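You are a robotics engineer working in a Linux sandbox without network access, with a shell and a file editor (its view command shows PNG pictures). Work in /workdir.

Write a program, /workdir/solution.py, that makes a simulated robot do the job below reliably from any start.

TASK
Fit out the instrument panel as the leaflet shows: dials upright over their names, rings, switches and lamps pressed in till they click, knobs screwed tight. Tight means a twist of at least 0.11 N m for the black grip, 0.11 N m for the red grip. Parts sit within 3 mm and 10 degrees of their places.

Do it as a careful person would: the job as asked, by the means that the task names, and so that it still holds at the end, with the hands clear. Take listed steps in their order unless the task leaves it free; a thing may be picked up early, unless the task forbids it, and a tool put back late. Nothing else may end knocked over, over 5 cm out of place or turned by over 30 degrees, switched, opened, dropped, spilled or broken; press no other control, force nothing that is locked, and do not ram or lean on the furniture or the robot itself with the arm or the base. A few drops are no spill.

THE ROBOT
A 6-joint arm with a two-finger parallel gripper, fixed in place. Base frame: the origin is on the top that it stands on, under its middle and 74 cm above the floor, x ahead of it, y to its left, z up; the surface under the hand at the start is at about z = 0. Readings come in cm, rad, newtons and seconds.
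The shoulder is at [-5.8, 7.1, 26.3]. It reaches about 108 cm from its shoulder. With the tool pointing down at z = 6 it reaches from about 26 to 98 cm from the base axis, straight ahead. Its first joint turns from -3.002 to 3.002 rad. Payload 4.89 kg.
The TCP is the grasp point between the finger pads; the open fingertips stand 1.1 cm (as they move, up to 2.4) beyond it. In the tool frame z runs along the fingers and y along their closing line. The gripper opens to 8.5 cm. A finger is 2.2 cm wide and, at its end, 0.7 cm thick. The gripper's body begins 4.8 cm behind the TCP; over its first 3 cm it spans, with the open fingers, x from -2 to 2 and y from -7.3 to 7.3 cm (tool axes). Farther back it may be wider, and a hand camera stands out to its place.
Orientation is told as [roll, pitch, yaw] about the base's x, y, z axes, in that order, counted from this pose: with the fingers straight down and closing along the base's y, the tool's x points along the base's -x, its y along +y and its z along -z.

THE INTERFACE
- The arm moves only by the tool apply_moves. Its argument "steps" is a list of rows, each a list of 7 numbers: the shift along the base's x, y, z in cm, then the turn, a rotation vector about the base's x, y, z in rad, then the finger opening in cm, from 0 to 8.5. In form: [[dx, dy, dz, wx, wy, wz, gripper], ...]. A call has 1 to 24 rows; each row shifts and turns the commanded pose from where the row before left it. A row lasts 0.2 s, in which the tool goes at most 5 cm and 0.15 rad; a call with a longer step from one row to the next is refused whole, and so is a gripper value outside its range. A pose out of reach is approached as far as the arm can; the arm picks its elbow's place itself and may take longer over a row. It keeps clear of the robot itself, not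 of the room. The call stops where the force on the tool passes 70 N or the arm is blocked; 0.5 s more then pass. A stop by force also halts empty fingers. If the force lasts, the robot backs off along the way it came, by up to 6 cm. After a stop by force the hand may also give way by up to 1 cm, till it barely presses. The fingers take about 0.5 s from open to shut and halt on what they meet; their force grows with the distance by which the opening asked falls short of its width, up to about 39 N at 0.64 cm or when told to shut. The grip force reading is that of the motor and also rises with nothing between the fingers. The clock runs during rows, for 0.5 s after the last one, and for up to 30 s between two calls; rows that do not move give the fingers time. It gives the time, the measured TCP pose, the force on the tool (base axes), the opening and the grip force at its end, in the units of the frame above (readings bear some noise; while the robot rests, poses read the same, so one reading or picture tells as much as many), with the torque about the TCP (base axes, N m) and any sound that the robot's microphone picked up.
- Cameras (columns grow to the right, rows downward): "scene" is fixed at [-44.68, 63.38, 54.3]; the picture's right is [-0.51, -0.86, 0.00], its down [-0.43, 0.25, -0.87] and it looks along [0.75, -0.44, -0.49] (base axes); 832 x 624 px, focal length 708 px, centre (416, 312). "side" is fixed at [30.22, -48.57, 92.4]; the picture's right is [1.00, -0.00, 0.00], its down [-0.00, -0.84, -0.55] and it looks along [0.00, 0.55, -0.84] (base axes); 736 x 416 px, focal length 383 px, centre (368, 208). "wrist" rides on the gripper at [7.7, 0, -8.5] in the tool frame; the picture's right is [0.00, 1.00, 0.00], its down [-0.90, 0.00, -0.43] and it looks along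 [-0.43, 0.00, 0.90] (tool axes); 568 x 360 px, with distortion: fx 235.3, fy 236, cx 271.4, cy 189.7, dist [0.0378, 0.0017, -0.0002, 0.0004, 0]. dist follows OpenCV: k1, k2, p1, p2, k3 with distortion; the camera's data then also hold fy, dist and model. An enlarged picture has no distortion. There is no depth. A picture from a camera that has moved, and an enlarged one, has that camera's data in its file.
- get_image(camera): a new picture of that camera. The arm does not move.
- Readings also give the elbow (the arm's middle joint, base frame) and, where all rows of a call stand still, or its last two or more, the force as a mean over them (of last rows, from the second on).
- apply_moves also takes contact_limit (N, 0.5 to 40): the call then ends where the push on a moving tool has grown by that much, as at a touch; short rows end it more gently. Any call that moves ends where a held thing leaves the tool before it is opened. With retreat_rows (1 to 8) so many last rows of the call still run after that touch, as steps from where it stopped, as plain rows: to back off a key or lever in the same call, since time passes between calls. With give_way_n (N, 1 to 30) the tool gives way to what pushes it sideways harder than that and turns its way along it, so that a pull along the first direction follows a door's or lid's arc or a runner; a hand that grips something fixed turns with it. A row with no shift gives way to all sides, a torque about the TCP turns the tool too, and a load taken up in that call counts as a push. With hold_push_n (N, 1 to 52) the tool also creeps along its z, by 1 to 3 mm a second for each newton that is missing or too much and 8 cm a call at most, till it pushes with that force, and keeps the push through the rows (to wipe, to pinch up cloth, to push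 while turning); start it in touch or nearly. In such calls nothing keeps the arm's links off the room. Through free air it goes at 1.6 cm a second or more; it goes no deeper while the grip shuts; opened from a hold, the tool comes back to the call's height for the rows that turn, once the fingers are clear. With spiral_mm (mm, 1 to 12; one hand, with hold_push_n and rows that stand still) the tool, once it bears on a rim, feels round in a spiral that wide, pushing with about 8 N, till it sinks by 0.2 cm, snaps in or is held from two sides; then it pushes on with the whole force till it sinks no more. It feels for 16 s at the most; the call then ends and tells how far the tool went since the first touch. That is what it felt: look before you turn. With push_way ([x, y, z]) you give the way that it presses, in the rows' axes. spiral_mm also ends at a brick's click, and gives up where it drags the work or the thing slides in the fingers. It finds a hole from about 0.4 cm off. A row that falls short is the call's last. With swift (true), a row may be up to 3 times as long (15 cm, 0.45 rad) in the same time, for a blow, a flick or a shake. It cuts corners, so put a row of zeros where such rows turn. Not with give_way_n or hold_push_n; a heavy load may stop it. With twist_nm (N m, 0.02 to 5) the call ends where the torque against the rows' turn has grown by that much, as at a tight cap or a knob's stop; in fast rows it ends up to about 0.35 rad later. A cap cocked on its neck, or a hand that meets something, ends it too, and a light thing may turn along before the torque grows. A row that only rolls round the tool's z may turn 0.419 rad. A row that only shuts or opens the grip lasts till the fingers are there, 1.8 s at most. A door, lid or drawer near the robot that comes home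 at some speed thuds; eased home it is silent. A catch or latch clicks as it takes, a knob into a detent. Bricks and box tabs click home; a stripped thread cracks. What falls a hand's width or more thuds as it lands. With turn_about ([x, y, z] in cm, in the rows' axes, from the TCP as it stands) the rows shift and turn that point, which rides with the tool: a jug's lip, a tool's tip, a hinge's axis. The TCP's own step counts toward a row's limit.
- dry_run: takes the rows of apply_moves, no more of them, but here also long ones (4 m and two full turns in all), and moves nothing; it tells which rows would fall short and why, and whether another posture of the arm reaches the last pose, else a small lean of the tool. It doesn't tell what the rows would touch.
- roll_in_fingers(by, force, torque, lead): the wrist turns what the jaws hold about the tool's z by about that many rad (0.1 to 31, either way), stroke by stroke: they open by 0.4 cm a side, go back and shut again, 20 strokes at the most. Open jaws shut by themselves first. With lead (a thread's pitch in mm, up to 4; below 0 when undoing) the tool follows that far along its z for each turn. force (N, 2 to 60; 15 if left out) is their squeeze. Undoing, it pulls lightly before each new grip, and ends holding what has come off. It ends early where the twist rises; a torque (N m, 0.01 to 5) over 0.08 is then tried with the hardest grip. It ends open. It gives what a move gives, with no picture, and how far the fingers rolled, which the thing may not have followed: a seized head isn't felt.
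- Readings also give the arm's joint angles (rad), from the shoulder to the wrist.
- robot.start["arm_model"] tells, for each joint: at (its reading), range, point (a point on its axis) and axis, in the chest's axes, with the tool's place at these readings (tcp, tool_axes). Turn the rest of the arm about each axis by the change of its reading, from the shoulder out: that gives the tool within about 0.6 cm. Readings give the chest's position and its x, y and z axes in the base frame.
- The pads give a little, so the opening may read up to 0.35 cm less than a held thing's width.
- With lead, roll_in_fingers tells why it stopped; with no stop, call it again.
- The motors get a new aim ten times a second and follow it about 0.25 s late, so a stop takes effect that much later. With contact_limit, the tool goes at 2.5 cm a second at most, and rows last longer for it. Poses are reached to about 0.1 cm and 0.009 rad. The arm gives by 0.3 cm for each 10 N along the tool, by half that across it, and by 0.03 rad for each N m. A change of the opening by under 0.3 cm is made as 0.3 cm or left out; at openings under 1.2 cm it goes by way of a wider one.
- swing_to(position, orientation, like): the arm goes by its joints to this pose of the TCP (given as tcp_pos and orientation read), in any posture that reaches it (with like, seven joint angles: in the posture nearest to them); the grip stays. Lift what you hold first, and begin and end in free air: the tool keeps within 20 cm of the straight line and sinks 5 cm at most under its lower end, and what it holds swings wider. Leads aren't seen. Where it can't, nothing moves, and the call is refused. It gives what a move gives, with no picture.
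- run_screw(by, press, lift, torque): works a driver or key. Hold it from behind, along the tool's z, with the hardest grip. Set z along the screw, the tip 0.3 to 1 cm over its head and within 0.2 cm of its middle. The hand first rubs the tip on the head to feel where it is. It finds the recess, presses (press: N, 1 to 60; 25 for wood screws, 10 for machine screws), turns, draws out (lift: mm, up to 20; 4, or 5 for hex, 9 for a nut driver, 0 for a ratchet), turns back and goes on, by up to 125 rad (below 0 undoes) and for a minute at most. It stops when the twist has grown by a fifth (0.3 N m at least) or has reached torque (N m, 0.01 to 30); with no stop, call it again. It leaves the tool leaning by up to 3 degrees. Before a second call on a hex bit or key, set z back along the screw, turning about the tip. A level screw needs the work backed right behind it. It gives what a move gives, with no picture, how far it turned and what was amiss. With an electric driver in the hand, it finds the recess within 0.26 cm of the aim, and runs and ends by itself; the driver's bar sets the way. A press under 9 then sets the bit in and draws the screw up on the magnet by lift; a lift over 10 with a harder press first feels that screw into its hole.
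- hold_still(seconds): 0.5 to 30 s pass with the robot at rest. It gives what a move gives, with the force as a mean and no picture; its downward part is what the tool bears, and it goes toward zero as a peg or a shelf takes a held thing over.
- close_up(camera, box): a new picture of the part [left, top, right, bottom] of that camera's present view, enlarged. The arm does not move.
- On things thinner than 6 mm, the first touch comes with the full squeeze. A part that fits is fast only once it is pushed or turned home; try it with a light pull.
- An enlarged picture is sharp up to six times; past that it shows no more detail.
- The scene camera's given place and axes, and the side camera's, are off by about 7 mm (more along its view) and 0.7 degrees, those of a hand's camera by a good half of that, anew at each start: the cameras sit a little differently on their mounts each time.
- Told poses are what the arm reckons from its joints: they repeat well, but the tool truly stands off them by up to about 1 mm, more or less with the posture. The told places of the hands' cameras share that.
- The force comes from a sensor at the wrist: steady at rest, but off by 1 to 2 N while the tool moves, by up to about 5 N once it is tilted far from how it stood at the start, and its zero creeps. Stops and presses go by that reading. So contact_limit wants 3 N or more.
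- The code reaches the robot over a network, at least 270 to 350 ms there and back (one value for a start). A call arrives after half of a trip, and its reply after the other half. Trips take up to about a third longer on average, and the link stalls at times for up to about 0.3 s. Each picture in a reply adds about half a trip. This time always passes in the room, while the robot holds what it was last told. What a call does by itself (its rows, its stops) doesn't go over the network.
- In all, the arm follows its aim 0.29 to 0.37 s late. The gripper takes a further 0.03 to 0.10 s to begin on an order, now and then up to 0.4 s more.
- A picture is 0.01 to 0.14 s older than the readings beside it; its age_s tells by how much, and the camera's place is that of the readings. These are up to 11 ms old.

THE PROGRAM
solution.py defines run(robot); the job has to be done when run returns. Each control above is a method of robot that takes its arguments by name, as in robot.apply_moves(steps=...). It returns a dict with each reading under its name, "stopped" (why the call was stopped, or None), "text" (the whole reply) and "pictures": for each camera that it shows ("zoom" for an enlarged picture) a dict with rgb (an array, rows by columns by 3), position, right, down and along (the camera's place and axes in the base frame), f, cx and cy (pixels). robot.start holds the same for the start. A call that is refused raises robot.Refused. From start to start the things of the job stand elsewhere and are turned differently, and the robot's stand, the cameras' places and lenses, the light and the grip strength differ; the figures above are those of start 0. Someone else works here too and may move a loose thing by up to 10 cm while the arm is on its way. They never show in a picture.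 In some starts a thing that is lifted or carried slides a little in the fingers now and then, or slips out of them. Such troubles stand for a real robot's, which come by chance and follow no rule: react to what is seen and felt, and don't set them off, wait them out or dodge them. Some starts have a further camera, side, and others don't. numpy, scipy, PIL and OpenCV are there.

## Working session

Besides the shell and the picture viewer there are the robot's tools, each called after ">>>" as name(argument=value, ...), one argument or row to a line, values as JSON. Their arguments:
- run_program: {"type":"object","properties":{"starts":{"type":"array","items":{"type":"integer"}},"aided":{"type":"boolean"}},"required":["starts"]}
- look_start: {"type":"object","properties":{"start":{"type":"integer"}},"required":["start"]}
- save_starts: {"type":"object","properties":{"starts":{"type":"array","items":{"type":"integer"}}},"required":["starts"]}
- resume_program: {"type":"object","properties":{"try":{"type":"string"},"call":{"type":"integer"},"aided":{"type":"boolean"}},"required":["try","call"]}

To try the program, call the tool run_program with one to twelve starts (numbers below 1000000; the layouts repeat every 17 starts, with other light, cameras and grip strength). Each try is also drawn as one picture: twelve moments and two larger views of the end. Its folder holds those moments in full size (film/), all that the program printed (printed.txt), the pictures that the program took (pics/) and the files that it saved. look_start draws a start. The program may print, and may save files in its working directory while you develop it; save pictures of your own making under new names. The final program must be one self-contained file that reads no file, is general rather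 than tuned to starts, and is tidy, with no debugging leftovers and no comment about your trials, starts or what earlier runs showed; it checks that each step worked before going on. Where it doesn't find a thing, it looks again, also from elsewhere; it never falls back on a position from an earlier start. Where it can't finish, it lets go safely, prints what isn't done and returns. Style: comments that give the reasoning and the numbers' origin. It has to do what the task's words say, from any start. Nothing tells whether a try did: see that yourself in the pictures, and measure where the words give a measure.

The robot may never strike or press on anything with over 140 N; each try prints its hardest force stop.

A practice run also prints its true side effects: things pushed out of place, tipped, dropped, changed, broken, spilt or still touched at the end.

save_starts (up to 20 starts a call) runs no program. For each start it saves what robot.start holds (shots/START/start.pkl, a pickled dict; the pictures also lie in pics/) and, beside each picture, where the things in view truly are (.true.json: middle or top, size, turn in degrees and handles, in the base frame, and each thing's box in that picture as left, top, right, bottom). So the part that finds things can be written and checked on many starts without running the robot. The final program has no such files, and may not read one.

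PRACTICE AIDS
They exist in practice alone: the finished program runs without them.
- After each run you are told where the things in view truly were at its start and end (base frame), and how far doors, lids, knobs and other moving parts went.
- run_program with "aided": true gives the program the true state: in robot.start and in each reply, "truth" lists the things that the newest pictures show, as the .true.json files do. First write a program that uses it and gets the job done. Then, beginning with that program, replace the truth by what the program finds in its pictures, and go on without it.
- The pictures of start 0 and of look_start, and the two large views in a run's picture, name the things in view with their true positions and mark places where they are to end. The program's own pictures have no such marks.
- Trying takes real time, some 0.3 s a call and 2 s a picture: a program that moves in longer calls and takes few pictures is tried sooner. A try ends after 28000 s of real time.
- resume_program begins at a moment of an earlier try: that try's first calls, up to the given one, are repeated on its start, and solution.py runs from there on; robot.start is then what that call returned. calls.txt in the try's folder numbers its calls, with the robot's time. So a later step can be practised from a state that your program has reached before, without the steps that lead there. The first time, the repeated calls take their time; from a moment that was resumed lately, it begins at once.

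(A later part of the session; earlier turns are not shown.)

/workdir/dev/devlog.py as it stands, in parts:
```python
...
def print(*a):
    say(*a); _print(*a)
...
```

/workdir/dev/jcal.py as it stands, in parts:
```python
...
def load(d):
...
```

View /workdir/dev/m1.png

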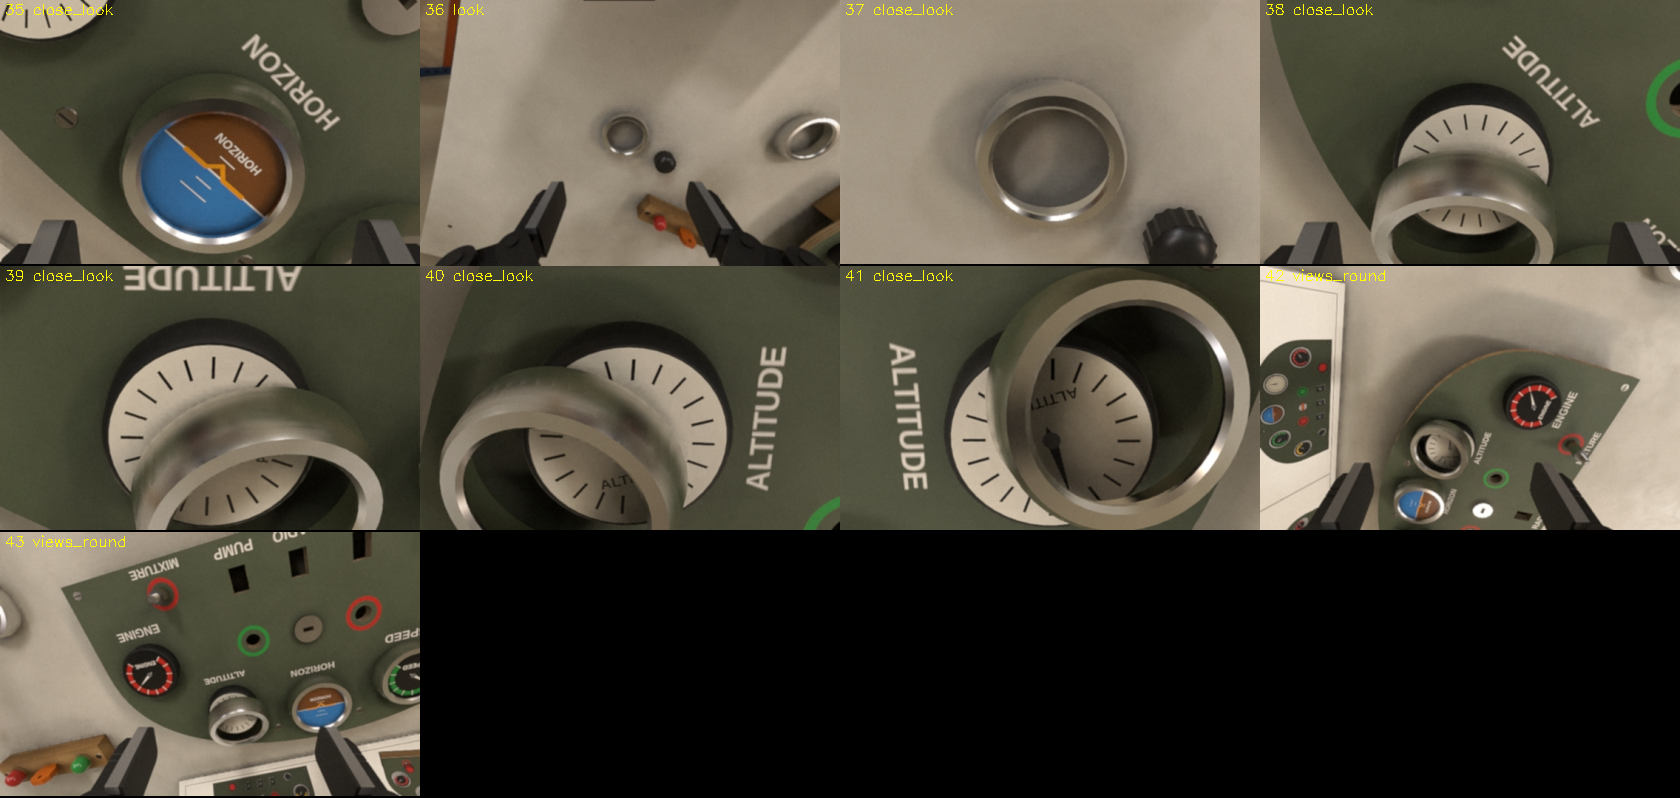

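```bash
cd /workdir && python3 - <<'E'
import pickle,numpy as np
L=pickle.load(open('runs/046_start10211/log.pkl','rb'))
print(L[37].keys())
for i in (36,37,38,39,41,42,71):
    print(i,L[i]['tag'])
    for t in L[i].get('truth') or []:
        n=t.get('name')
        if n and ('ring' in n or 'altitude' in n): print('   ',{k:v for k,v in t.items() if k not in('box','handles')})
E
grep -h -A4 "seen bezel ring" runs/0[2-4]*/short.txt | grep -c "seen bezel"; for f in runs/0[2-4]*/short.txt; do awk -v f=$f '/^[a-z]/{k=$1} k=="bezel" && /shove|spiral|caught|!!|grip False/{print f": "$0; p=1; next} p&&/  in /{print f": "$0; p=0}' $f; done | head -120; cat dev/devlog.py | head -120
```

```text
dict_keys(['pic', 'err', 'c', 'R', 'q', 'errors', 'tool_p', 'tool_R', 'gap', 'truth', 'tag', 't'])
36 look
    {'name': 'altitude gauge', 'centre': [39.5, 42.3, 3.5], 'size': [4.8, 4.8, 3.4], 'yaw': -90.0, 'tilt': 0, 'foot_top_z': [1.8, 5.2]}
    {'name': 'bezel ring', 'centre': [39.5, 57.8, 4.8], 'size': [5.5, 5.4, 1.6], 'yaw': -8.0, 'tilt': 0, 'foot_top_z': [4.0, 5.6]}
    {'name': 'bezel ring', 'centre': [25.1, 21.5, 0.8], 'size': [5.5, 5.4, 1.6], 'yaw': -60.0, 'tilt': 0, 'foot_top_z': [0.0, 1.6]}
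    {'name': 'bezel ring', 'centre': [35.3, 3.1, 0.8], 'size': [5.5, 5.4, 1.6], 'yaw': -85.0, 'tilt': 0, 'foot_top_z': [0.0, 1.6]}
    {'name': 'bezel ring', 'centre': [40.7, 50.0, 4.8], 'size': [5.5, 5.4, 1.6], 'yaw': -72.0, 'tilt': 0, 'foot_top_z': [4.0, 5.6]}
    {'name': 'bezel ring', 'centre': [33.7, 63.7, 4.8], 'size': [5.5, 5.4, 1.6], 'yaw': -83.0, 'tilt': 0, 'foot_top_z': [4.0, 5.6]}
37 close_look
    {'name': 'altitude gauge', 'centre': [39.5, 42.3, 3.5], 'size': [4.8, 4.8, 3.4], 'yaw': -90.0, 'tilt': 0, 'foot_top_z': [1.8, 5.2]}
    {'name': 'bezel ring', 'centre': [39.5, 57.8, 4.8], 'size': [5.5, 5.4, 1.6], 'yaw': -8.0, 'tilt': 0, 'foot_top_z': [4.0, 5.6]}
    {'name': 'bezel ring', 'centre': [25.1, 21.5, 0.8], 'size': [5.5, 5.4, 1.6], 'yaw': -60.0, 'tilt': 0, 'foot_top_z': [0.0, 1.6]}
    {'name': 'bezel ring', 'centre': [35.3, 3.1, 0.8], 'size': [5.5, 5.4, 1.6], 'yaw': -85.0, 'tilt': 0, 'foot_top_z': [0.0, 1.6]}
    {'name': 'bezel ring', 'centre': [40.7, 50.0, 4.8], 'size': [5.5, 5.4, 1.6], 'yaw': -72.0, 'tilt': 0, 'foot_top_z': [4.0, 5.6]}
    {'name': 'bezel ring', 'centre': [33.7, 63.7, 4.8], 'size': [5.5, 5.4, 1.6], 'yaw': -83.0, 'tilt': 0, 'foot_top_z': [4.0, 5.6]}
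38 close_look
    {'name': 'altitude gauge', 'centre': [39.5, 42.2, 3.5], 'size': [4.8, 4.8, 3.4], 'yaw': -164.0, 'tilt': 0, 'foot_top_z': [1.8, 5.2]}
    {'name': 'bezel ring', 'centre': [39.5, 57.8, 4.8], 'size': [5.5, 5.4, 1.6], 'yaw': -8.0, 'tilt': 0, 'foot_top_z': [4.0, 5.6]}
    {'name': 'bezel ring', 'centre': [25.1, 21.5, 0.8], 'size': [5.5, 5.4, 1.6], 'yaw': -60.0, 'tilt': 0, 'foot_top_z': [0.0, 1.6]}
    {'name': 'bezel ring', 'centre': [40.9, 43.3, 5.6], 'size': [5.5, 5.4, 1.6], 'yaw': 102.0, 'tilt': 18, 'foot_top_z': [3.7, 7.4]}
    {'name': 'bezel ring', 'centre': [40.7, 50.0, 4.8], 'size': [5.5, 5.4, 1.6], 'yaw': -72.0, 'tilt': 0, 'foot_top_z': [4.0, 5.6]}
    {'name': 'bezel ring', 'centre': [33.7, 63.7, 4.8], 'size': [5.5, 5.4, 1.6], 'yaw': -83.0, 'tilt': 0, 'foot_top_z': [4.0, 5.6]}
39 close_look
    {'name': 'altitude gauge', 'centre': [39.5, 42.2, 3.5], 'size': [4.8, 4.8, 3.4], 'yaw': -164.0, 'tilt': 0, 'foot_top_z': [1.8, 5.2]}
    {'name': 'bezel ring', 'centre': [39.5, 57.8, 4.8], 'size': [5.5, 5.4, 1.6], 'yaw': -8.0, 'tilt': 0, 'foot_top_z': [4.0, 5.6]}
    {'name': 'bezel ring', 'centre': [25.1, 21.5, 0.8], 'size': [5.5, 5.4, 1.6], 'yaw': -60.0, 'tilt': 0, 'foot_top_z': [0.0, 1.6]}
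    {'name': 'bezel ring', 'centre': [40.9, 43.3, 5.6], 'size': [5.5, 5.4, 1.6], 'yaw': 102.0, 'tilt': 18, 'foot_top_z': [3.7, 7.4]}
    {'name': 'bezel ring', 'centre': [40.7, 50.0, 4.8], 'size': [5.5, 5.4, 1.6], 'yaw': -72.0, 'tilt': 0, 'foot_top_z': [4.0, 5.6]}
    {'name': 'bezel ring', 'centre': [33.7, 63.7, 4.8], 'size': [5.5, 5.4, 1.6], 'yaw': -83.0, 'tilt': 0, 'foot_top_z': [4.0, 5.6]}
41 close_look
    {'name': 'altitude gauge', 'centre': [39.5, 42.2, 3.5], 'size': [4.8, 4.8, 3.4], 'yaw': -164.0, 'tilt': 0, 'foot_top_z': [1.8, 5.2]}
    {'name': 'bezel ring', 'centre': [39.5, 57.8, 4.8], 'size': [5.5, 5.4, 1.6], 'yaw': -8.0, 'tilt': 0, 'foot_top_z': [4.0, 5.6]}
    {'name': 'bezel ring', 'centre': [25.1, 21.5, 0.8], 'size': [5.5, 5.4, 1.6], 'yaw': -60.0, 'tilt': 0, 'foot_top_z': [0.0, 1.6]}
    {'name': 'bezel ring', 'centre': [40.9, 43.3, 5.6], 'size': [5.5, 5.4, 1.6], 'yaw': 102.0, 'tilt': 18, 'foot_top_z': [3.7, 7.4]}
    {'name': 'bezel ring', 'centre': [40.7, 50.0, 4.8], 'size': [5.5, 5.4, 1.6], 'yaw': -72.0, 'tilt': 0, 'foot_top_z': [4.0, 5.6]}
    {'name': 'bezel ring', 'centre': [33.7, 63.7, 4.8], 'size': [5.5, 5.4, 1.6], 'yaw': -83.0, 'tilt': 0, 'foot_top_z': [4.0, 5.6]}
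42 views_round
    {'name': 'altitude gauge', 'centre': [39.5, 42.2, 3.5], 'size': [4.8, 4.8, 3.4], 'yaw': -164.0, 'tilt': 0, 'foot_top_z': [1.8, 5.2]}
    {'name': 'bezel ring', 'centre': [39.5, 57.8, 4.8], 'size': [5.5, 5.4, 1.6], 'yaw': -8.0, 'tilt': 0, 'foot_top_z': [4.0, 5.6]}
    {'name': 'bezel ring', 'centre': [25.1, 21.5, 0.8], 'size': [5.5, 5.4, 1.6], 'yaw': -60.0, 'tilt': 0, 'foot_top_z': [0.0, 1.6]}
    {'name': 'bezel ring', 'centre': [40.3, 42.5, 5.6], 'size': [5.5, 5.4, 1.6], 'yaw': 116.0, 'tilt': 18, 'foot_top_z': [3.9, 7.3]}
    {'name': 'bezel ring', 'centre': [40.7, 50.0, 4.8], 'size': [5.5, 5.4, 1.6], 'yaw': -72.0, 'tilt': 0, 'foot_top_z': [4.0, 5.6]}
    {'name': 'bezel ring', 'centre': [33.7, 63.7, 4.8], 'size': [5.5, 5.4, 1.6], 'yaw': -83.0, 'tilt': 0, 'foot_top_z': [4.0, 5.6]}
71 views_round
    {'name': 'altitude gauge', 'centre': [39.6, 42.2, 3.5], 'size': [4.8, 4.8, 3.4], 'yaw': -165.0, 'tilt': 0, 'foot_top_z': [1.8, 5.2]}
    {'name': 'bezel ring', 'centre': [39.5, 57.8, 4.8], 'size': [5.5, 5.4, 1.6], 'yaw': -8.0, 'tilt': 0, 'foot_top_z': [4.0, 5.6]}
    {'name': 'bezel ring', 'centre': [25.1, 21.5, 0.8], 'size': [5.5, 5.4, 1.6], 'yaw': -60.0, 'tilt': 0, 'foot_top_z': [0.0, 1.6]}
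    {'name': 'bezel ring', 'centre': [39.5, 42.2, 4.9], 'size': [5.5, 5.4, 1.6], 'yaw': 116.0, 'tilt': 0, 'foot_top_z': [4.1, 5.7]}
    {'name': 'bezel ring', 'centre': [40.7, 50.0, 4.8], 'size': [5.5, 5.4, 1.6], 'yaw': -72.0, 'tilt': 0, 'foot_top_z': [4.0, 5.6]}
    {'name': 'bezel ring', 'centre': [33.7, 63.7, 4.8], 'size': [5.5, 5.4, 1.6], 'yaw': -83.0, 'tilt': 0, 'foot_top_z': [4.0, 5.6]}
369
runs/030_start5021/short.txt:   shove from z 7.74
runs/030_start5021/short.txt:   spiral from z 7.59
runs/030_start5021/short.txt:   in 0.16 [-0.14  0.02]  
runs/030_start5024/short.txt:   shove from z 7.48
runs/030_start5024/short.txt:   spiral from z 7.46
runs/030_start5024/short.txt:   in 0.17 [-0.07 -0.01]  
runs/030_start5028/short.txt:   shove from z 7.49
runs/030_start5028/short.txt:   spiral from z 7.47
runs/030_start5028/short.txt:   caught True
runs/030_start5028/short.txt:   in 0.44 [-0.25  0.07]  
runs/030_start5028/short.txt:   shove from z 7.47
runs/030_start5028/short.txt:   spiral from z 7.44
runs/030_start5028/short.txt:   caught True
runs/030_start5028/short.txt:   in 0.71 [-0.09 -0.08]  
runs/030_start5028/short.txt:   shove from z 7.36
runs/030_start5028/short.txt:   spiral from z 7.08
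runs/030_start5028/short.txt:   in -0.01 [ 0.15 -0.1 ]  
runs/030_start5028/short.txt:   !! check_dial it turned its dial
runs/030_start5028/short.txt:   !! fit_once it turned its dial
runs/030_start5028/short.txt:   in 0.19 [ 0.04 -0.04]  
runs/030_start5028/short.txt:   !! check_dial it turned its dial
runs/030_start5028/short.txt:   !! fit_once it turned its dial
runs/030_start5028/short.txt:   in 0.16 [0.01 0.02]  
runs/030_start5028/short.txt:   !! check_dial it turned its dial
runs/030_start5028/short.txt:   !! fit_once it turned its dial
runs/030_start5028/short.txt:   in 0.15 [-0.01  0.04]  
runs/030_start5028/short.txt:   !! check_dial it turned its dial
runs/030_start5028/short.txt:   !! fit_once it turned its dial
runs/030_start5028/short.txt:   !! fit it turned its dial
runs/030_start5028/short.txt:   !! check_dial it turned its dial
runs/030_start5028/short.txt:   !! fit_once it turned its dial
runs/030_start5028/short.txt:   in 0.17 [0.05 0.01]  
runs/030_start5028/short.txt:   shove from z 7.40
runs/030_start5028/short.txt:   spiral from z 7.35
runs/030_start5028/short.txt:   caught False
runs/030_start5028/short.txt:   !! insert it did not go into its seat
runs/030_start5028/short.txt:   !! fit_once it did not go into its seat
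runs/030_start5028/short.txt:   shove from z 7.49
runs/030_start5028/short.txt:   spiral from z 7.47
runs/030_start5028/short.txt:   caught True
runs/030_start5028/short.txt:   in 0.13 [0.3  0.33]  
runs/030_start5028/short.txt:   !! press it did not click
runs/030_start5028/short.txt:   !! fit_once it did not click
runs/030_start5028/short.txt:   grip False lean 0.0 posture -1 gap 6.83
runs/030_start5028/short.txt:   shove from z 7.75
runs/030_start5028/short.txt:   spiral from z 7.74
runs/030_start5028/short.txt:   caught False
runs/030_start5028/short.txt:   !! insert it did not go into its seat
runs/030_start5028/short.txt:   !! fit_once it did not go into its seat
runs/030_start5028/short.txt:   shove from z 7.83
runs/030_start5028/short.txt:   spiral from z 7.81
runs/030_start5028/short.txt:   caught False
runs/030_start5028/short.txt:   !! insert it did not go into its seat
runs/030_start5028/short.txt:   !! fit_once it did not go into its seat
runs/030_start5028/short.txt:   shove from z 7.76
runs/030_start5028/short.txt:   spiral from z 7.75
runs/030_start5028/short.txt:   caught False
runs/030_start5028/short.txt:   !! insert it did not go into its seat
runs/030_start5028/short.txt:   !! fit_once it did not go into its seat
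runs/030_start5028/short.txt:   !! fit it did not go into its seat
runs/030_start5028/short.txt:   !! check_dial it did not go into its seat
runs/030_start5028/short.txt:   !! fit_once it did not go into its seat
runs/030_start5028/short.txt:   in 0.05 [ 0.08 -0.02]  
runs/030_start5028/short.txt:   !! press it did not click
runs/030_start5028/short.txt:   !! fit_once it did not click
runs/030_start5028/short.txt:   in 0.01 [ 0.02 -0.02]  
runs/030_start5028/short.txt:   !! press it did not click
runs/030_start5028/short.txt:   !! fit_once it did not click
runs/030_start5028/short.txt:   in -0.01 [-0.01 -0.01]  
runs/030_start5028/short.txt:   !! press it did not click
runs/030_start5028/short.txt:   !! fit_once it did not click
runs/030_start5028/short.txt:   !! fit it did not click
runs/030_start5028/short.txt:   !! check_dial it did not click
runs/030_start5028/short.txt:   !! fit_once it did not click
runs/030_start5028/short.txt:   !! fit it did not click
runs/031_start5022/short.txt:   grip False lean 0.0 posture 1 gap 6.88
runs/031_start5022/short.txt:   in 0.13 [-0.03  0.04]  
runs/031_start5028/short.txt:   shove from z 7.51
runs/031_start5028/short.txt:   spiral from z 7.41
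runs/031_start5028/short.txt:   in 0.18 [-0.32  0.03]  
runs/031_start5028/short.txt:   shove from z 7.47
runs/031_start5028/short.txt:   spiral from z 6.84
runs/031_start5028/short.txt:   in 0.21 [-0.26  0.2 ]  
runs/031_start5028/short.txt:   caught True
runs/031_start5028/short.txt:   in 0.46 [0.  0.1]  
runs/032_start5028/short.txt:   grip False lean 0.0 posture -1 gap 6.94
runs/032_start5028/short.txt:   in 0.12 [-0.01  0.01]  
runs/032_start6005/short.txt:   shove from z 7.51
runs/032_start6005/short.txt:   spiral from z 7.46
runs/032_start6005/short.txt:   caught False
runs/032_start6005/short.txt:   !! insert it did not go into its seat
runs/032_start6005/short.txt:   !! fit it did not go into its seat
runs/032_start6005/short.txt:   shove from z 7.75
runs/032_start6005/short.txt:   spiral from z 7.75
runs/032_start6005/short.txt:   caught True
runs/032_start6005/short.txt:   in 1.69 [0.04 0.13]  
runs/032_start6005/short.txt:   !! check_dial it turned its dial
runs/032_start6005/short.txt:   !! fit it turned its dial
runs/032_start6005/short.txt:   in 0.03 [0.13 0.41]  
runs/032_start6005/short.txt:   !! fit it was not found
runs/032_start6005/short.txt:   !! fit it was not found
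runs/032_start6005/short.txt:   !! fit it was not found
runs/032_start6005/short.txt:   !! fit it was not found
runs/032_start6009/short.txt:   !! fit the way was cut short
runs/032_start6009/short.txt:   shove from z 7.27
runs/032_start6009/short.txt:   in 0.17 [ 0.02 -0.01]  
runs/032_start6009/short.txt:   shove from z 8.82
runs/032_start6009/short.txt:   spiral from z 8.81
runs/032_start6009/short.txt:   caught False
runs/032_start6009/short.txt:   !! insert it did not go into its seat
runs/032_start6009/short.txt:   !! fit it did not go into its seat
runs/032_start6009/short.txt:   shove from z 9.02
runs/032_start6009/short.txt:   spiral from z 8.90
runs/032_start6009/short.txt:   caught False
runs/032_start6009/short.txt:   !! insert it did not go into its seat
runs/032_start6009/short.txt:   !! fit it did not go into its seat
runs/032_start6009/short.txt:   shove from z 8.93
runs/032_start6009/short.txt:   spiral from z 8.83
runs/032_start6009/short.txt:   caught False
runs/032_start6009/short.txt:   !! insert it did not go into its seat


import pickle, sys, time
LOG=[]; OUT=[]
_print=print
def say(*a):
    OUT.append(' '.join(str(x) for x in a))
def print(*a):
    say(*a); _print(*a)
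_call=Arm.call
def call(self,name,**k):
    r=_call(self,name,**k)
    o={a:b for a,b in k.items() if a not in ('steps','position','orientation','like')}
    f=sys._getframe(1); st=[]
    while f and len(st)<2:
        if f.f_code.co_name not in ('rows','go','call','<genexpr>','<lambda>'): st.append(f.f_code.co_name)
        f=f.f_back
    say('#%d'%CALLS[0],name[:5],'/'.join(st),'t',r['time_s'],'p',self.p.round(2).tolist(),'o',r['orientation'],'F',r.get('mean force',r['contact_force']),'T',r['ft_torque'],'gap',r['finger_gap'],r['gripper_force'],o or '')
    std=('time_s','tcp_pos','orientation','contact_force','ft_torque','finger_gap','gripper_force','joint','elbow','chest','mean force','stops so far')
    for l in r['text'].split('\n'):
        if not l.startswith(std): say('    >>',l.replace("; the commanded pose now lies on the row's line, as far along as the tool got",''))
    return r
Arm.call=call
CALLS=[0]
_look=Arm.look
def look(self,around=None,tag=None):
    truth={}
    for n in ('get_image','close_up'):
        pass
    v=_look(self,around)
    tag=tag or sys._getframe(1).f_code.co_name
    LOG.append(dict(pic=list(LAST[0]['pictures'].values())[0],err=None,c=v.c,R=v.R,q=v.joints,errors=self.errors.copy(),tool_p=v.tool_p,tool_R=v.tool_R,gap=v.gap,truth=LAST[0].get('truth'),tag=tag,t=LAST[0].get('time_s')))
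    say('   [pic %d %s]'%(len(LOG)-1,tag))
    return v
Arm.look=look
LAST=[{}]; EXTRA={}
class Spy:
    def __init__(s,r): s._r=r; s.start=r.start; s.Refused=r.Refused
    def __getattr__(s,n):
        f=getattr(s._r,n)
        def g(**k):
            CALLS[0]+=1; r=f(**k); LAST[0]=r; return r
        return g
def save():
    pickle.dump(LOG,open('log.pkl','wb')); pickle.dump(EXTRA,open('extra.pkl','wb')); open('trace.txt','w').write('\n'.join(OUT)+'\n')
def scene_zoom(arm,P,half,tag='',cam='scene'):
    v=View(arm.robot.start['pictures'][cam]); uv=v.project(P); h=half*v.f[0]/np.linalg.norm(P-v.c)
    b=np.clip([uv[0]-h*1.33,uv[1]-h,uv[0]+h*1.33,uv[1]+h],0,[*v.size,*v.size])
    try: r=arm.robot.close_up(camera=cam,box=[int(x) for x in b])
    except arm.robot.Refused as e: say('no zoom',e); return
    LOG.append(dict(pic=r['pictures']['zoom'],tag='scene '+tag,tool_p=arm.p,tool_R=arm.R,err=None,truth=r.get('truth')))
    say('   [pic %d scene %s]'%(len(LOG)-1,tag))
```

```bash
cd /workdir && cat src/45_fallen.py src/50_bench.py
```

```text
# --- A part that has fallen: it may lie any way up, on anything ------------------------------

# Circles on its top (+1) or underside (-1), as radius, height and side: they tell which way up it is.
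CIRCLES = {"gauge": [(2.23, GAUGE_FACE, 1), (2.05, 0.0, -1)], "knob": [(0.3, 0.0, -1)],
           "ring": [(2.61, RING_TOP, 1), (2.24, RING_TOP, 1), (2.11, 1.28, 1), (2.45, 0.0, -1), (2.77, 0.0, -1)]}
# The score over which a fit in wide pictures is worth a close look, and over which that one counts.
# A ring needs more, since a bare dial passes for one with up to 0.45.
FALLEN_MAYBE, FALLEN_SURE, FALLEN_RING_SURE = 0.3, 0.42, 0.52
# The stages of refining: poses kept, the spread of turns, the step of shifts, and the blur.
STAGES = [(24, 0.2, 0.15, 0.16), (10, 0.12, 0.1, 0.1), (5, 0.07, 0.06, 0.06),
          (3, 0.04, 0.03, 0.04), (1, 0.02, 0.02, 0.03)]


class Fallen(Part):
    """A part in any attitude."""
    fallen = True

    def __init__(self, name, middle, R, score=0.0):
        super().__init__(name, middle[:2], 0.0, score, middle[2] - MIDDLES[name.split()[-1]][2])
        self.R, self.tilt = R, np.arccos(np.clip(R[2, 2], -1, 1))
        if abs(R[2, self.across]) > abs(R[2, 1 - self.across]) + 0.3:
            self.across = 1 - self.across

    def edges(self, view, solids):
        """Pixels on its edges in a picture, their normals, and the number of the piece that each bounds.
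        Pieces hide one another, and a stem may have sunk into one of the solids."""
        pieces = [(number, self.placed(piece)) for number, piece in enumerate(PIECES[self.kind])]
        found, outlines = [], []
        for number, piece in sorted(pieces, key=lambda entry: np.linalg.norm(entry[1].mean(0) - view.c)):
            if number and clearance(piece.mean(0), solids) < 0:
                continue
            uv, normals = outline(view, piece, 32)
            shown = np.ones(len(uv), bool)
            for nearer, outwards in outlines:
                shown &= ((uv[:, None] - nearer) * outwards).sum(-1).max(1) > 0
            outlines.append((uv, normals))
            found.append((uv[shown], normals[shown], np.full(shown.sum(), number)))
        for radius, height, side in CIRCLES.get(self.kind, []):
            if side * self.R[:, 2] @ (view.c - self.middle) > 3:
                found.append((*outline(view, self.placed(turned([(radius, height)])), 16), np.full(16, -1)))
        return [np.concatenate(column) for column in zip(*found)]


class Endwise(Fallen):
    """A part on its side, to be taken by its ends with the fingers `aside` from its axis.  That grip only
    serves to move it away from something that bars the proper one."""
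    endwise = True

    def __init__(self, part, aside):
        super().__init__(part.name, part.middle, part.R, part.score)
        axes = turn3(np.arctan2(*part.R[1::-1, 2]))
        self.across, self.ends = 2, np.sort((self.body - self.middle) @ axes[:, 0])[[0, -1]]
        self.hold = self.middle + axes @ [self.ends.mean(), aside, 0.0]

    @property
    def width(self):
        return np.ptp(self.ends)


def paints(name):
    """The plain colours of a part's pieces, by their numbers."""
    return {0: name, 2: "blue"} if name == "toggle" else {0: name} if name in COLOURED else {}


def likely_places(views, name, white, centre, half, count):
    """Where the views agree on a patch of one of the part's colours or, for dials and rings, on round
    edges.  Each place comes with the point of the part, counted from its middle, that would lie there."""
    kind, step, heights = name.split()[-1], 0.125, np.arange(0.5, 8.1, 0.5)
    grid, found = level_grid(centre, half, step), []

    def answer(view, z, paint):
        image, shown = plan_view(view, centre, half, step, z, 0.12), view.in_sight(at_height(grid, z))
        if paint is None:
            return roundness(edge_field(image, step, 0.4) * shown[..., None], step, 2.0, 2.8)
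        colour = np.clip(tint(paint, image / white), 0, 2) * shown
        return cv2.GaussianBlur(colour, (0, 0), 0.6 / step) - cv2.GaussianBlur(colour, (0, 0), 1.2 / step)

    for number, paint in (paints(name) or {0: None}).items() if views else ():
        answers = np.array([[answer(view, z, paint) for view in views] for z in heights], np.float32)
        layers = answers.mean(1) + answers.min(1)
        anchor = PIECES[kind][number].mean(0) - MIDDLES[kind] if number else np.zeros(3)
        found += [(at_height(grid[index], heights[layers[:, index[0], index[1]].argmax()]), anchor)
                  for index in summits(layers.max(0), 0.05, 8)[:count]]
    return found


class FallenFit:
    """Scores poses of a part by how well edges run where it would have them, and by its colours ending
    there.  It cannot reach into the `solids`, nor be one of the `known` parts."""

    def __init__(self, views, name, white, solids, known):
        self.views, self.name, self.white, self.solids = views, name, white, solids
        self.kind = name.split()[-1]
        self.size = np.ptp(SHAPES[self.kind], axis=0).max()
        self.taken = [part.middle for part in known if part.kind == self.kind]

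    def pictures(self, place, blur):
        """Per view: edge directions, tints, where the hand isn't, and how far from an edge to test a tint."""
        found = []
        for view in self.views:
            pixel = pixel_size(view, place)
            image = cv2.GaussianBlur(view.smooth, (0, 0), max(blur / pixel, 0.3))
            tints = {number: np.float32(tint(paint, image / self.white)) for number, paint in paints(self.name).items()}
            found.append((view, edge_field(image, pixel, 0.5), tints, np.float32(view.hand == 0),
                          (1.5 * blur + 0.05) / pixel))
        return found

    def best_shift(self, middle, R, shifts, pictures):
        part, scores = Fallen(self.name, middle, R), 0.0
        near = [solid for solid in self.solids if solid.distance(middle) < self.size]
        for view, field, tints, free, width in pictures:
            uv, normals, numbers = part.edges(view, near)
            moves = (view.project(middle + shifts) - view.project(middle))[:, None]
            uv = uv + moves
            weights = sample(free, uv)
            ways = unit(2 * np.arctan2(normals[:, 1], normals[:, 0]))
            evidence, total = ((sample(field, uv) * ways).sum(-1) * weights).sum(1), weights.sum(1)
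            for number, colour in tints.items():
                own = numbers == number
                rim, out = uv[:, own], width * normals[own]
                core = view.project(part.placed(PIECES[self.kind][number].mean(0))) + moves
                inside = np.minimum(sample(colour, rim - out), sample(colour, (rim + core) / 2))
                evidence += (np.tanh(1.5 * (inside - sample(colour, rim + out))) * weights[:, own]).sum(1)
                total += weights[:, own].sum(1)
            scores += evidence / (total + 8) / len(pictures)    # a few points alone prove little
        corners = PIECES[self.kind][0]
        points = (part.placed(np.r_[corners, corners * [0, 0, 1]] if self.kind == "toggle" else corners)
                  + shifts[:, None])
        depth = -np.min([solid.distance(points).min(1) for solid in near] + [part.foot + shifts[:, 2]], axis=0)
        scores -= 0.5 * np.maximum(depth - 0.15, 0)
        for other in self.taken:
            scores -= np.linalg.norm(middle + shifts - other, axis=1) < 0.3 * self.size
        return Fallen(self.name, middle + shifts[scores.argmax()], R, scores.max())

    def best(self, places):
        """The best pose near one of the places.  Attitudes all round are tried on blurred pictures; the
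        best are refined by ever smaller random changes on ever sharper ones."""
        random, flat = np.random.default_rng(0), [np.eye(3), FINGERS_DOWN]
        cube = np.stack(np.meshgrid(*[np.arange(-2, 3)] * 3), -1).reshape(-1, 3)
        pictures = self.pictures(places[0][0], 0.04 * self.size + 0.08)
        attitudes = flat + list(Rotation.random(400 if self.kind in ("toggle", "key") else 150, random).as_matrix())
        parts = [self.best_shift(place - R @ anchor, R, cube * [0.08, 0.08, 0.18] * self.size, pictures)
                 for place, anchor in places for R in attitudes]
        for count, turn, shift, blur in STAGES:
            pictures = self.pictures(places[0][0], blur)
            if count == 3 and self.kind in CIRCLES:
                # Round parts mostly come to rest flat, where their many circles mislead the refining.
                shifts = at_height(level_grid((0, 0), 1.2, 0.08).reshape(-1, 2), 0.0)
                parts += [self.best_shift(at_height(place, z) + MIDDLES[self.kind], R, shifts, pictures)
                          for place, _ in places for z in (0.0, PANEL_TOP) for R in flat]
            parts = sorted(parts, key=lambda part: -part.score)[:count]
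            for index, part in enumerate(parts):
                part = self.best_shift(part.middle, part.R, cube * shift, pictures)
                for change in Rotation.from_rotvec(random.normal(0, turn, (16, 3))).as_matrix():
                    trial = self.best_shift(part.middle, change @ part.R, cube * shift, pictures)
                    part = trial if trial.score > part.score else part
                parts[index] = part
        # Heights are the least sure: what is nearly on the bench or on the panel is taken to rest there.
        part = parts[0]
        drop = min(part.foot, part.foot - PANEL_TOP, key=abs)
        return Fallen(self.name, part.middle - [0, 0, drop * (abs(drop) < 0.4)], part.R, part.score)


# ---------------------------------------------------------------------------------------------
# The bench
# ---------------------------------------------------------------------------------------------

OVER_ALL = PARTS_TOP + 1.4      # clears every part
ON_RACKS = ("toggle", "lens", "key")
SEARCH_MIDDLE, SEARCH_HALF = np.array([0.0, -7.0]), np.array([62.0, 31.0])   # the bench, in the panel's frame

# Where the panel is measured from: place, height, turn and posture.  Headings all round tell the camera's
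# shift from the panel's, heights tell it from a tilt, and the flipped wrist reverses its own joints' errors.
PANEL_STOPS = [((0, 5), 14, 0.0, USUAL), ((-12, 0), 14, 1.2, USUAL), ((-6, 0), 20, 2.2, USUAL),
               ((12, 0), 14, -1.2, USUAL), ((6, 0), 20, -2.2, USUAL),
               ((0, -2), 12, 0.0, FLIPPED), ((-11, -2), 12, 1.2, FLIPPED), ((11, -2), 12, -1.2, FLIPPED)]


class Bench:
    """What is known of the bench: the panel, the loose parts, and how to look for them."""

    def __init__(self, arm, mover):
        self.arm, self.mover, self.kin = arm, mover, arm.kin
        self.panel = self.board = self.white = None     # its pose, its body, and the bench's colour
        self.left = list(STEPS)
        self.studs, self.racks, self.parts, self.fitted = [], [], [], []
        self.cells = self.likely = self.unseen = None   # places on the bench, and their weights in a search
        self.viewpoints = []

    @property
    def wanted(self):
        return [name for name, _ in self.left]

    def set_panel(self, panel, spare=0.0):
        """Takes the panel's pose, with the leaflet that leans back behind it and the wall."""
        self.panel = panel
        self.board = prism(panel.to_base(PANEL_OUTLINE), 0.0, PANEL_TOP)
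        self.studs = [post(panel.to_base(xy), 0.6, 0.0, STUD_TOP) for xy in STUDS.values()]

        def behind(normals, offsets):
            normals = np.array(normals, float) @ turn3(panel.angle).T
            return Solid(normals, np.array(offsets) + spare + normals[:, :2] @ panel.origin)

        leaflet = behind([(0, -1, 0.45), (1, 0, 0), (-1, 0, 0), (0, 0, 1)], [-14, 22, 22, 28])
        self.kin.tall = [leaflet, behind([(0, -1, 0)], [-37])]
        self.mover.solids = STAND + self.kin.tall
        self.mover.floor = OVER_ALL
        self.mover.swing_bearing = self.kin.bearing(panel.origin)

    def go_over_panel(self, xy, z, turn, posture=None):
        """Goes to the lowest pose in reach over a place on the panel; `turn` counts from its up."""
        heading = self.panel.angle + np.pi / 2 + turn
        return any(self.mover.reach(Pose(at_height(self.panel.to_base(xy), z + lift), heading), posture)
                   for lift in (0, 3, 6, 10))

    def measure_panel(self, guess):
        """Looks at a guessed panel from above, then fits it and the errors of the arm's readings
        together: the seats have less than 1 mm of play."""
        self.set_panel(guess, spare=4.0)
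        if not any(self.go_over_panel((0, 0), 27, turn, USUAL) for turn in (0.0, 0.8, -0.8)):
            return False
        view = self.arm.look()
        score, panel = spot_panel(view, guess.origin, 32, 0.4)
        if score < 0.35:
            return False
        self.set_panel(panel, spare=1.0)
        beside = at_height(panel.to_base(level_grid((0, -5), (40, 15), 1.0)), 0.0)
        self.white = bench_colour(view.sample(view.project(beside[view.in_sight(beside)])))
        views = [self.arm.look(at_height(panel.to_base(PANEL_OUTLINE), PANEL_TOP))]
        for xy, z, turn, posture in PANEL_STOPS:
            if self.go_over_panel(xy, z, turn, posture):
                views.append(self.arm.look(at_height(level_grid(panel.to_base(np.array(xy) * 0.7), 9.0, 9.0),
                                                     PANEL_TOP)))
        panel, errors, share = fit_panel(views, panel)
        if share < 0.65 or len(views) < 4:
            return False
        self.arm.correct(errors)
        self.set_panel(panel)
        return True

    def panel_guesses(self):
        """The start pictures first, then the hand camera from high poses all round."""
        guesses = [spot_panel(View(picture), (35, 0), 100, 0.8)
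                   for picture in self.arm.robot.start["pictures"].values()]
        yield from (panel for score, panel in sorted(guesses, key=lambda guess: -guess[0]) if score > 0.25)
        for bearing in (0.0, 0.7, -0.7, 1.4, -1.4):
            self.kin.tall, self.mover.solids, self.mover.floor = [], list(STAND), 32.0
            pose = Pose(at_height(self.kin.shoulder[:2] + 33 * unit(bearing), 42.0), bearing)
            if self.mover.reach(pose):
                score, panel = spot_panel(self.arm.look(), pose.p, 60, 0.8)
                if score > 0.25:
                    yield panel

    def find_panel(self):
        self.arm.go(self.arm.pose.at(max(self.arm.p[2], 38.0)))    # above the leaflet, wherever it stands
        if not any(self.measure_panel(guess) for guess in self.panel_guesses()):
            self.panel = None
            raise Trouble("the panel was not found")
        self.plan_survey()

    def plan_survey(self):
        """Works out which bench cells each of a set of viewpoints shows well."""
        local = level_grid(SEARCH_MIDDLE, SEARCH_HALF - 2, 3.0).reshape(-1, 2)
        away = prism(PANEL_OUTLINE, -1, 1).distance(at_height(local, 0.0))
        cells = at_height(self.panel.to_base(local), 1.0)
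        free = (away > 1) & (np.min([solid.distance(cells) for solid in self.mover.solids], axis=0) > 1)
        self.cells, self.likely = cells[free], np.exp(-away[free] / 15)
        self.unseen = np.ones(len(self.cells))
        for xy in level_grid((0, -10), (50, 20), 10.0).reshape(-1, 2):
            for turn in np.arange(8) * np.pi / 4:
                pose = Pose(at_height(self.panel.to_base(xy), 23.0), self.panel.angle + turn)
                if (self.kin.allows(pose, USUAL, 0.1) is None
                        or clearance(self.mover.skin([pose]), self.mover.solids) < 3):
                    continue
                self.viewpoints.append((pose, self.shown(self.arm.view_from(pose), self.cells)))

    def shown(self, view, points, slant=1.0):
        """Whether parts at these points would be in full view, within a slant from the plumb line."""
        good = np.linalg.norm(points[:, :2] - view.c[:2], axis=1) < slant * (view.c[2] - points[:, 2])
        for shift in at_height(2.6 * unit(np.arange(4) * np.pi / 2), 0.0):
            good &= view.in_sight(points + shift)
        for solid in self.mover.solids + [self.board]:
            good &= ~solid.hides(view.c, points)
        return good

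    def look(self):
        """Takes a picture from where the hand stands, and brings the list of parts up to date."""
        view = self.arm.look()

        def usable(points):
            local = self.panel.from_base(points)
            return (self.shown(view, points, 1.15) & (abs(local - SEARCH_MIDDLE) < SEARCH_HALF).all(-1)
                    & (self.board.distance(at_height(points, 1.0)) > 0.7))

        found = find_parts(view, self.white, self.wanted, usable, self.panel.angle)
        for old in self.parts:
            if old.name not in self.wanted or any(new.name == old.name and np.linalg.norm(new.xy - old.xy) < 2
                                                  for new in found):
                continue
            # Glare may hide a part once; a dial that was seen elsewhere has been moved.
            if self.shown(view, old.middle[None], 0.8)[0]:
                old.score /= 2
            if old.score > SURE[old.kind] / 2 and all(np.linalg.norm(new.xy - old.xy) > 2 for new in found):
                found.append(old)
            elif old.kind == "gauge" and old.score > SURE["gauge"] / 2 and all(new.name != old.name for new in found):
                found = [new for new in found if new.kind != "ring" or np.linalg.norm(new.xy - old.xy) > 2] + [old]
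        self.parts = found
        for part in found:
            if part.kind in ON_RACKS and all(rack.distance(at_height(part.xy, 1.0)) > -0.5 for rack in self.racks):
                self.racks.append(block(part.xy, self.panel.angle, (2.3, 1.55), 0.0, RACK_TOP))

    def look_around(self, near=None):
        """Looks from the viewpoint that shows most of what is least well seen, or of what lies
        round a place."""
        likely = self.likely if near is None else np.exp(-np.linalg.norm(self.cells[:, :2] - near, axis=1) / 6)

        def worth(viewpoint):
            pose, shown = viewpoint
            way = abs(self.kin.joints(pose, USUAL) - self.arm.reading["joint angles"]).max()
            return (likely * self.unseen)[shown].sum() / (1 + way / 12)

        for pose, shown in sorted(self.viewpoints, key=worth, reverse=True)[:30]:
            if self.mover.reach(pose, USUAL, OPEN):
                self.unseen[shown] *= 0.04
                return self.look()
        raise Trouble("no viewpoint is in reach")

    def named(self, name):
        return [part for part in self.parts if part.name == name]

    def forget(self, part):
        self.parts = [other for other in self.parts
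                      if other.kind != part.kind or np.linalg.norm(other.xy - part.xy) > 2]

    def forget_around(self, xy):
        self.parts = [part for part in self.parts if np.linalg.norm(part.xy - xy) > 10]
        self.racks = [rack for rack in self.racks if rack.distance(at_height(xy, 1.0)) > 5]

    def search(self, names, near=None):
        """Looks around till a part for each of the names is known; False if the bench has been
        gone over twice in vain."""
        self.unseen[:] = 1.0
        for _ in range(16):
            if all(len(self.named(name)) >= names.count(name) for name in names):
                return True
            self.look_around(near if self.unseen.min() > 1e-3 else None)
        return False

    def views_round(self, place, half, unhidden):
        """Enlarged pictures of a square from three sides, as far as the hand gets there; if `unhidden`,
        only from where its middle shows."""
        views = []
        for heading in self.arm.pose.heading + np.array([0, 2, -2, 1, -1, 3]) * np.pi / 3:
            poses = [Pose(place + at_height(-back * unit(heading), z), heading)
                     for back, z in ((4, 12), (0, 12), (8, 18), (0, 18))]
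            poses = (pose for pose in poses if not unhidden or self.shown(self.arm.view_from(pose), place[None])[0])
            if len(views) < 3 and any(self.mover.reach(pose, USUAL, OPEN) for pose in poses):
                views.append(self.arm.look(at_height(level_grid(place, half, half), place[2])))
        return views

    def find_fallen(self, name, near):
        """Looks for a part that may lie any way up, from a place outwards; None if it isn't found.
        What looks like it in wide pictures is checked in close ones."""
        def fit(views, places):
            if len(views) < 2 or not places:
                return None
            return FallenFit(views, name, self.white, self.obstacles(), self.parts + self.fitted).best(places)

        centres = self.panel.to_base(level_grid(SEARCH_MIDDLE, (48, 16), 16.0).reshape(-1, 2))
        checked = []
        for centre in [near] + sorted(centres, key=lambda centre: np.linalg.norm(centre - near))[:9]:
            wide = self.views_round(at_height(centre, 2.5), 12.0, False)
            places = likely_places(wide, name, self.white, centre, 11.0, 12)
            for _ in range(3):
                part = fit(wide, [place for place in places
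                                  if all(np.linalg.norm(place[0][:2] - xy) > 2.5 for xy in checked)])
                if part is None or part.score < FALLEN_MAYBE:
                    break
                checked.append(part.xy)
                close = self.views_round(part.middle, 4.5, True)
                part = fit(close, [(part.middle, np.zeros(3))]
                           + likely_places(close, name, self.white, part.xy, 3.5, 2))
                if part is not None and part.score > (FALLEN_RING_SURE if part.kind == "ring" else FALLEN_SURE):
                    return part
        return None

    def obstacles(self, but=None):
        """Everything that the fingers might meet."""
        parts = [part.solid for part in self.parts + self.fitted if part is not but]
        return self.mover.solids + self.racks + [self.board] + self.studs + parts
```

```bash
cd /workdir && ls dev; cat dev/run.py; cat dev/exp13.py; cat src/70_job.py; cat build.sh; grep -n "SURE *=" -A2 src/40_parts.py; grep -h "  check " runs/0[34]*/short.txt | awk '{print $NF}' | sort -n | head -30 | tr '\n' ' '
```

```text
base.py
cal1.pkl
devlog.py
drops.py
ends.py
exp1.py
exp10.py
exp11.py
exp12.py
exp13.py
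exp14.py
exp2.py
exp3.py
exp4.py
exp5.py
exp6.py
exp7.py
exp8.py
exp9.py
fake.py
fall1.py
fits.py
ft.py
fv.py
held.py
jcal.py
jcal2.py
k22.py
kin.py
lay.py
lens.py
links.py
m1.png
m2.png
m3.png
mont.py
odd.sh
post.py
probe.py
prod.py
pt.py
ringcases.pkl
ringdata.py
ringdial.py
ringdial2.py
ringreach.py
ringreach2.py
run.py
show.py
slides.py
stress.py
summ.py
t1.py
t10.py
t11.py
t12.py
t13.py
t14.py
t15.py
t16.py
t17.py
t18.py
t19.py
t2.py
t20.py
t21.py
t22.py
t3.py
t4.py
t5.py
t6.py
t7.py
t8.py
t9.py
vis.py
wedge.py


import builtins
SHORT=[]
def print(*a): say('==',*a); SHORT.append(' '.join(str(x) for x in a)); builtins.print(*a)
def note(*a):
    t=' '.join(str(x) for x in a)
    if not SHORT or SHORT[-1]!=t: say('==',t); SHORT.append(t)
def spy(cls,name,before=None,after=None):
    f=getattr(cls,name)
    def g(self,*a,**k):
        if before: before(self,*a,**k)
        try: r=f(self,*a,**k)
        except Trouble as e:
            note('  !!',name,e); raise
        if after: after(self,r,*a,**k)
        return r
    setattr(cls,name,g)
def _panel(s,r):
    EXTRA['panel']=(s.panel.origin,s.panel.angle); EXTRA['white']=s.white; note('panel',s.panel.origin.round(2),'%.2f'%np.degrees(s.panel.angle),s.arm.errors[:3].round(2),(s.arm.errors[3:]*1000).round(1))
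spy(Bench,'find_panel',after=_panel)
spy(Bench,'search',after=lambda s,r,n,near=None: (len(n)>1 or not r) and note('  search',len(n),r,len(s.parts)))
spy(Fitter,'fit',before=lambda s,n,seat: note(n,s.arm.reading['time_s'],s.arm.posture,'#%d'%CALLS[0]))
spy(Bench,'forget_around',before=lambda s,xy: note('  !! no way',xy.round(1)))
spy(Fitter,'close_look',after=lambda s,r,p: note('  seen' if not p.z else '  check',r.name,(r.xy-p.xy).round(2),'%.1f'%np.degrees(wrap(r.angle-p.angle)),'%.2f'%r.score))
spy(Fitter,'grip',after=lambda s,r,part,pose,way: (not r or pose.lean or way.posture<0) and note('  grip',r,'lean',pose.lean,'posture',way.posture,'gap',s.arm.width))
spy(Fitter,'put_back',before=lambda s: note('  put back'))
spy(Fitter,'insert',after=lambda s,r,way: note('  in %.2f'%(s.arm.p[2]-way.pose.p[2]),(s.arm.p-way.pose.p)[:2].round(2),'spiral'*('in row 3' in s.arm.heard and 'two sides' in s.arm.heard),'click'*s.clicked()))
spy(Fitter,'check_dial')
spy(Fitter,'caught',after=lambda s,r: note('  caught',r))
spy(Fitter,'put_away',before=lambda s: note('  put away',s.arm.width))
spy(Fitter,'press',after=lambda s,r,p: note('  pressed',PUSH[0]))
spy(Fitter,'roll',after=lambda s,r,by,t=0: note('  rolled',r,'%.2f'%s.arm.p[2]))
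spy(Mover,'swing',after=lambda s,r: note('  swing',r,'loaded'*len(s.load[:1])))
PUSH=[0]
def _rows(s,rows,**k):
    if 'hold_push_n' in k: PUSH[0]=k['hold_push_n']
    if 'push_way' in k: note('  %s from z %.2f'%('spiral' if 'spiral_mm' in k else 'shove',s.p[2]))
spy(Arm,'rows',before=_rows)
def _end(s,r): s.arm.look(at_height(s.bench.panel.to_base(PANEL_OUTLINE),PANEL_TOP))
spy(Fitter,'withdraw',after=_end)
_run=run
def run(robot):
    try: _run(Spy(robot))
    finally:
        save(); open('short.txt','w').write('\n'.join(SHORT)+'\n')
_fb=FallenFit.best
def _best(s,places):
    p=_fb(s,places); ids=[next(i for i,l in enumerate(LOG) if l['pic']['rgb'] is v.rgb) for v in s.views]; name=s.name
    T=[t for i in ids for t in (LOG[i]['truth'] or []) if t['name']==name and np.linalg.norm(np.array(t['centre'])-p.middle)<3]
    note('  fallen',name,ids[0],len(ids),len(places),p.middle.round(1),'tilt %.0f score %.2f'%(np.degrees(p.tilt),p.score),'true',T and (T[0]['centre'],T[0]['tilt']))
    EXTRA.setdefault('fits',[]).append(dict(name=name,ids=ids,places=[q for q,_ in places],solids=[(x.normals,x.offsets) for x in s.solids],known=[(name,m[:2],0,m[2]-MIDDLES[s.kind][2]) for m in s.taken],middle=p.middle,R=p.R,score=p.score))
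    return p
FallenFit.best=_best
spy(Fitter,'recover')

# drops injected into the real flow
DROP=[None]; RNG=np.random.default_rng(0)
def drop_on(arm,route):
    rows=arm.rows_through(route); k=int(np.clip(DROP[0][1]*len(rows),0,len(rows)-1)); w=arm.width+0.6; g=arm.gap
    rows=[list(r) for r in rows[:k+2]]+arm.still(2)
    for r in rows[k:]: r[6]=w
    arm.rows(rows); arm.jaws(g); DROP[0]=None; note('  DROP at',arm.p.round(1))
_follow=Mover.follow
def follow(self,route,gap=None):
    if DROP[0] is not None and DROP[0][0]=='carry' and len(self.load) and route is not None and sys._getframe(1).f_code.co_name=='reach':
        drop_on(self.arm,route); raise Trouble('dropped')
    return _follow(self,route,gap)
Mover.follow=follow
_bo=Fitter.back_out
def back_out(s,path):
    if DROP[0] is not None and DROP[0][0]=='lift' and s.held is not None: drop_on(s.arm,path)
    return _bo(s,path)
Fitter.back_out=back_out
def work(s):
    global RNG
    seed=int(abs(s.bench.panel.origin[0]*1000)); RNG=np.random.default_rng(seed)
    troubles=[]; done=set()
    while s.bench.left:
        name,seat=step=s.bench.left[0]
        if step not in done:
            done.add(step); DROP[0]=(RNG.choice(['carry','carry','lift']),RNG.uniform(0.1,1.0)) if 'truth' in s.arm.robot.start and RNG.random()<PROB[name.split()[-1]] else None
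        try:
            s.fit(name,s.bench.panel.to_base(seat)); s.bench.left.pop(0)
        except Trouble:
            troubles.append(step)
            if s.held is not None:
                with suppress(Trouble): s.put_away()
            if troubles.count(step)>=3:
                note('  GAVE UP',name); s.bench.left.pop(0); s.astray=s.lost=None; s.tried=[]
                if s.held is not None: s.let_go(s.arm.width+1)
Fitter.work=work
PROB=dict(gauge=0.15,ring=0.35,toggle=0.5,lens=0.6,knob=0.7,key=0.8)


# ---------------------------------------------------------------------------------------------
# The job
# ---------------------------------------------------------------------------------------------

def run(robot):
    fitter = Fitter(robot)
    bench = fitter.bench
    try:
        bench.find_panel()
        bench.search(bench.wanted)
        fitter.work()
    except Trouble as trouble:
        print(f"Stopped at the {bench.wanted[0]}: {trouble}.")
    finally:
        fitter.withdraw()
        print("Not fitted: " + ", ".join(bench.wanted) + "." if bench.left else "The panel is fitted out.")
#!/bin/sh
cd /workdir; cat src/*.py dev/devlog.py dev/run.py > solution.py; python3 -c "import solution"
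38:SURE = {"gauge": 0.64, "ring": 0.23, "toggle": 0.5, "lens": 0.6, "key": 0.6, "knob": 0.66}
39-
40-
0.00 0.00 0.00 0.05 0.25 0.29 0.33 0.33 0.38 0.38 0.39 0.40 0.41 0.41 0.43 0.45 0.45 0.45 0.46 0.47 0.47 0.47 0.48 0.48 0.48 0.50 0.52 0.53 0.55 0.55 
```

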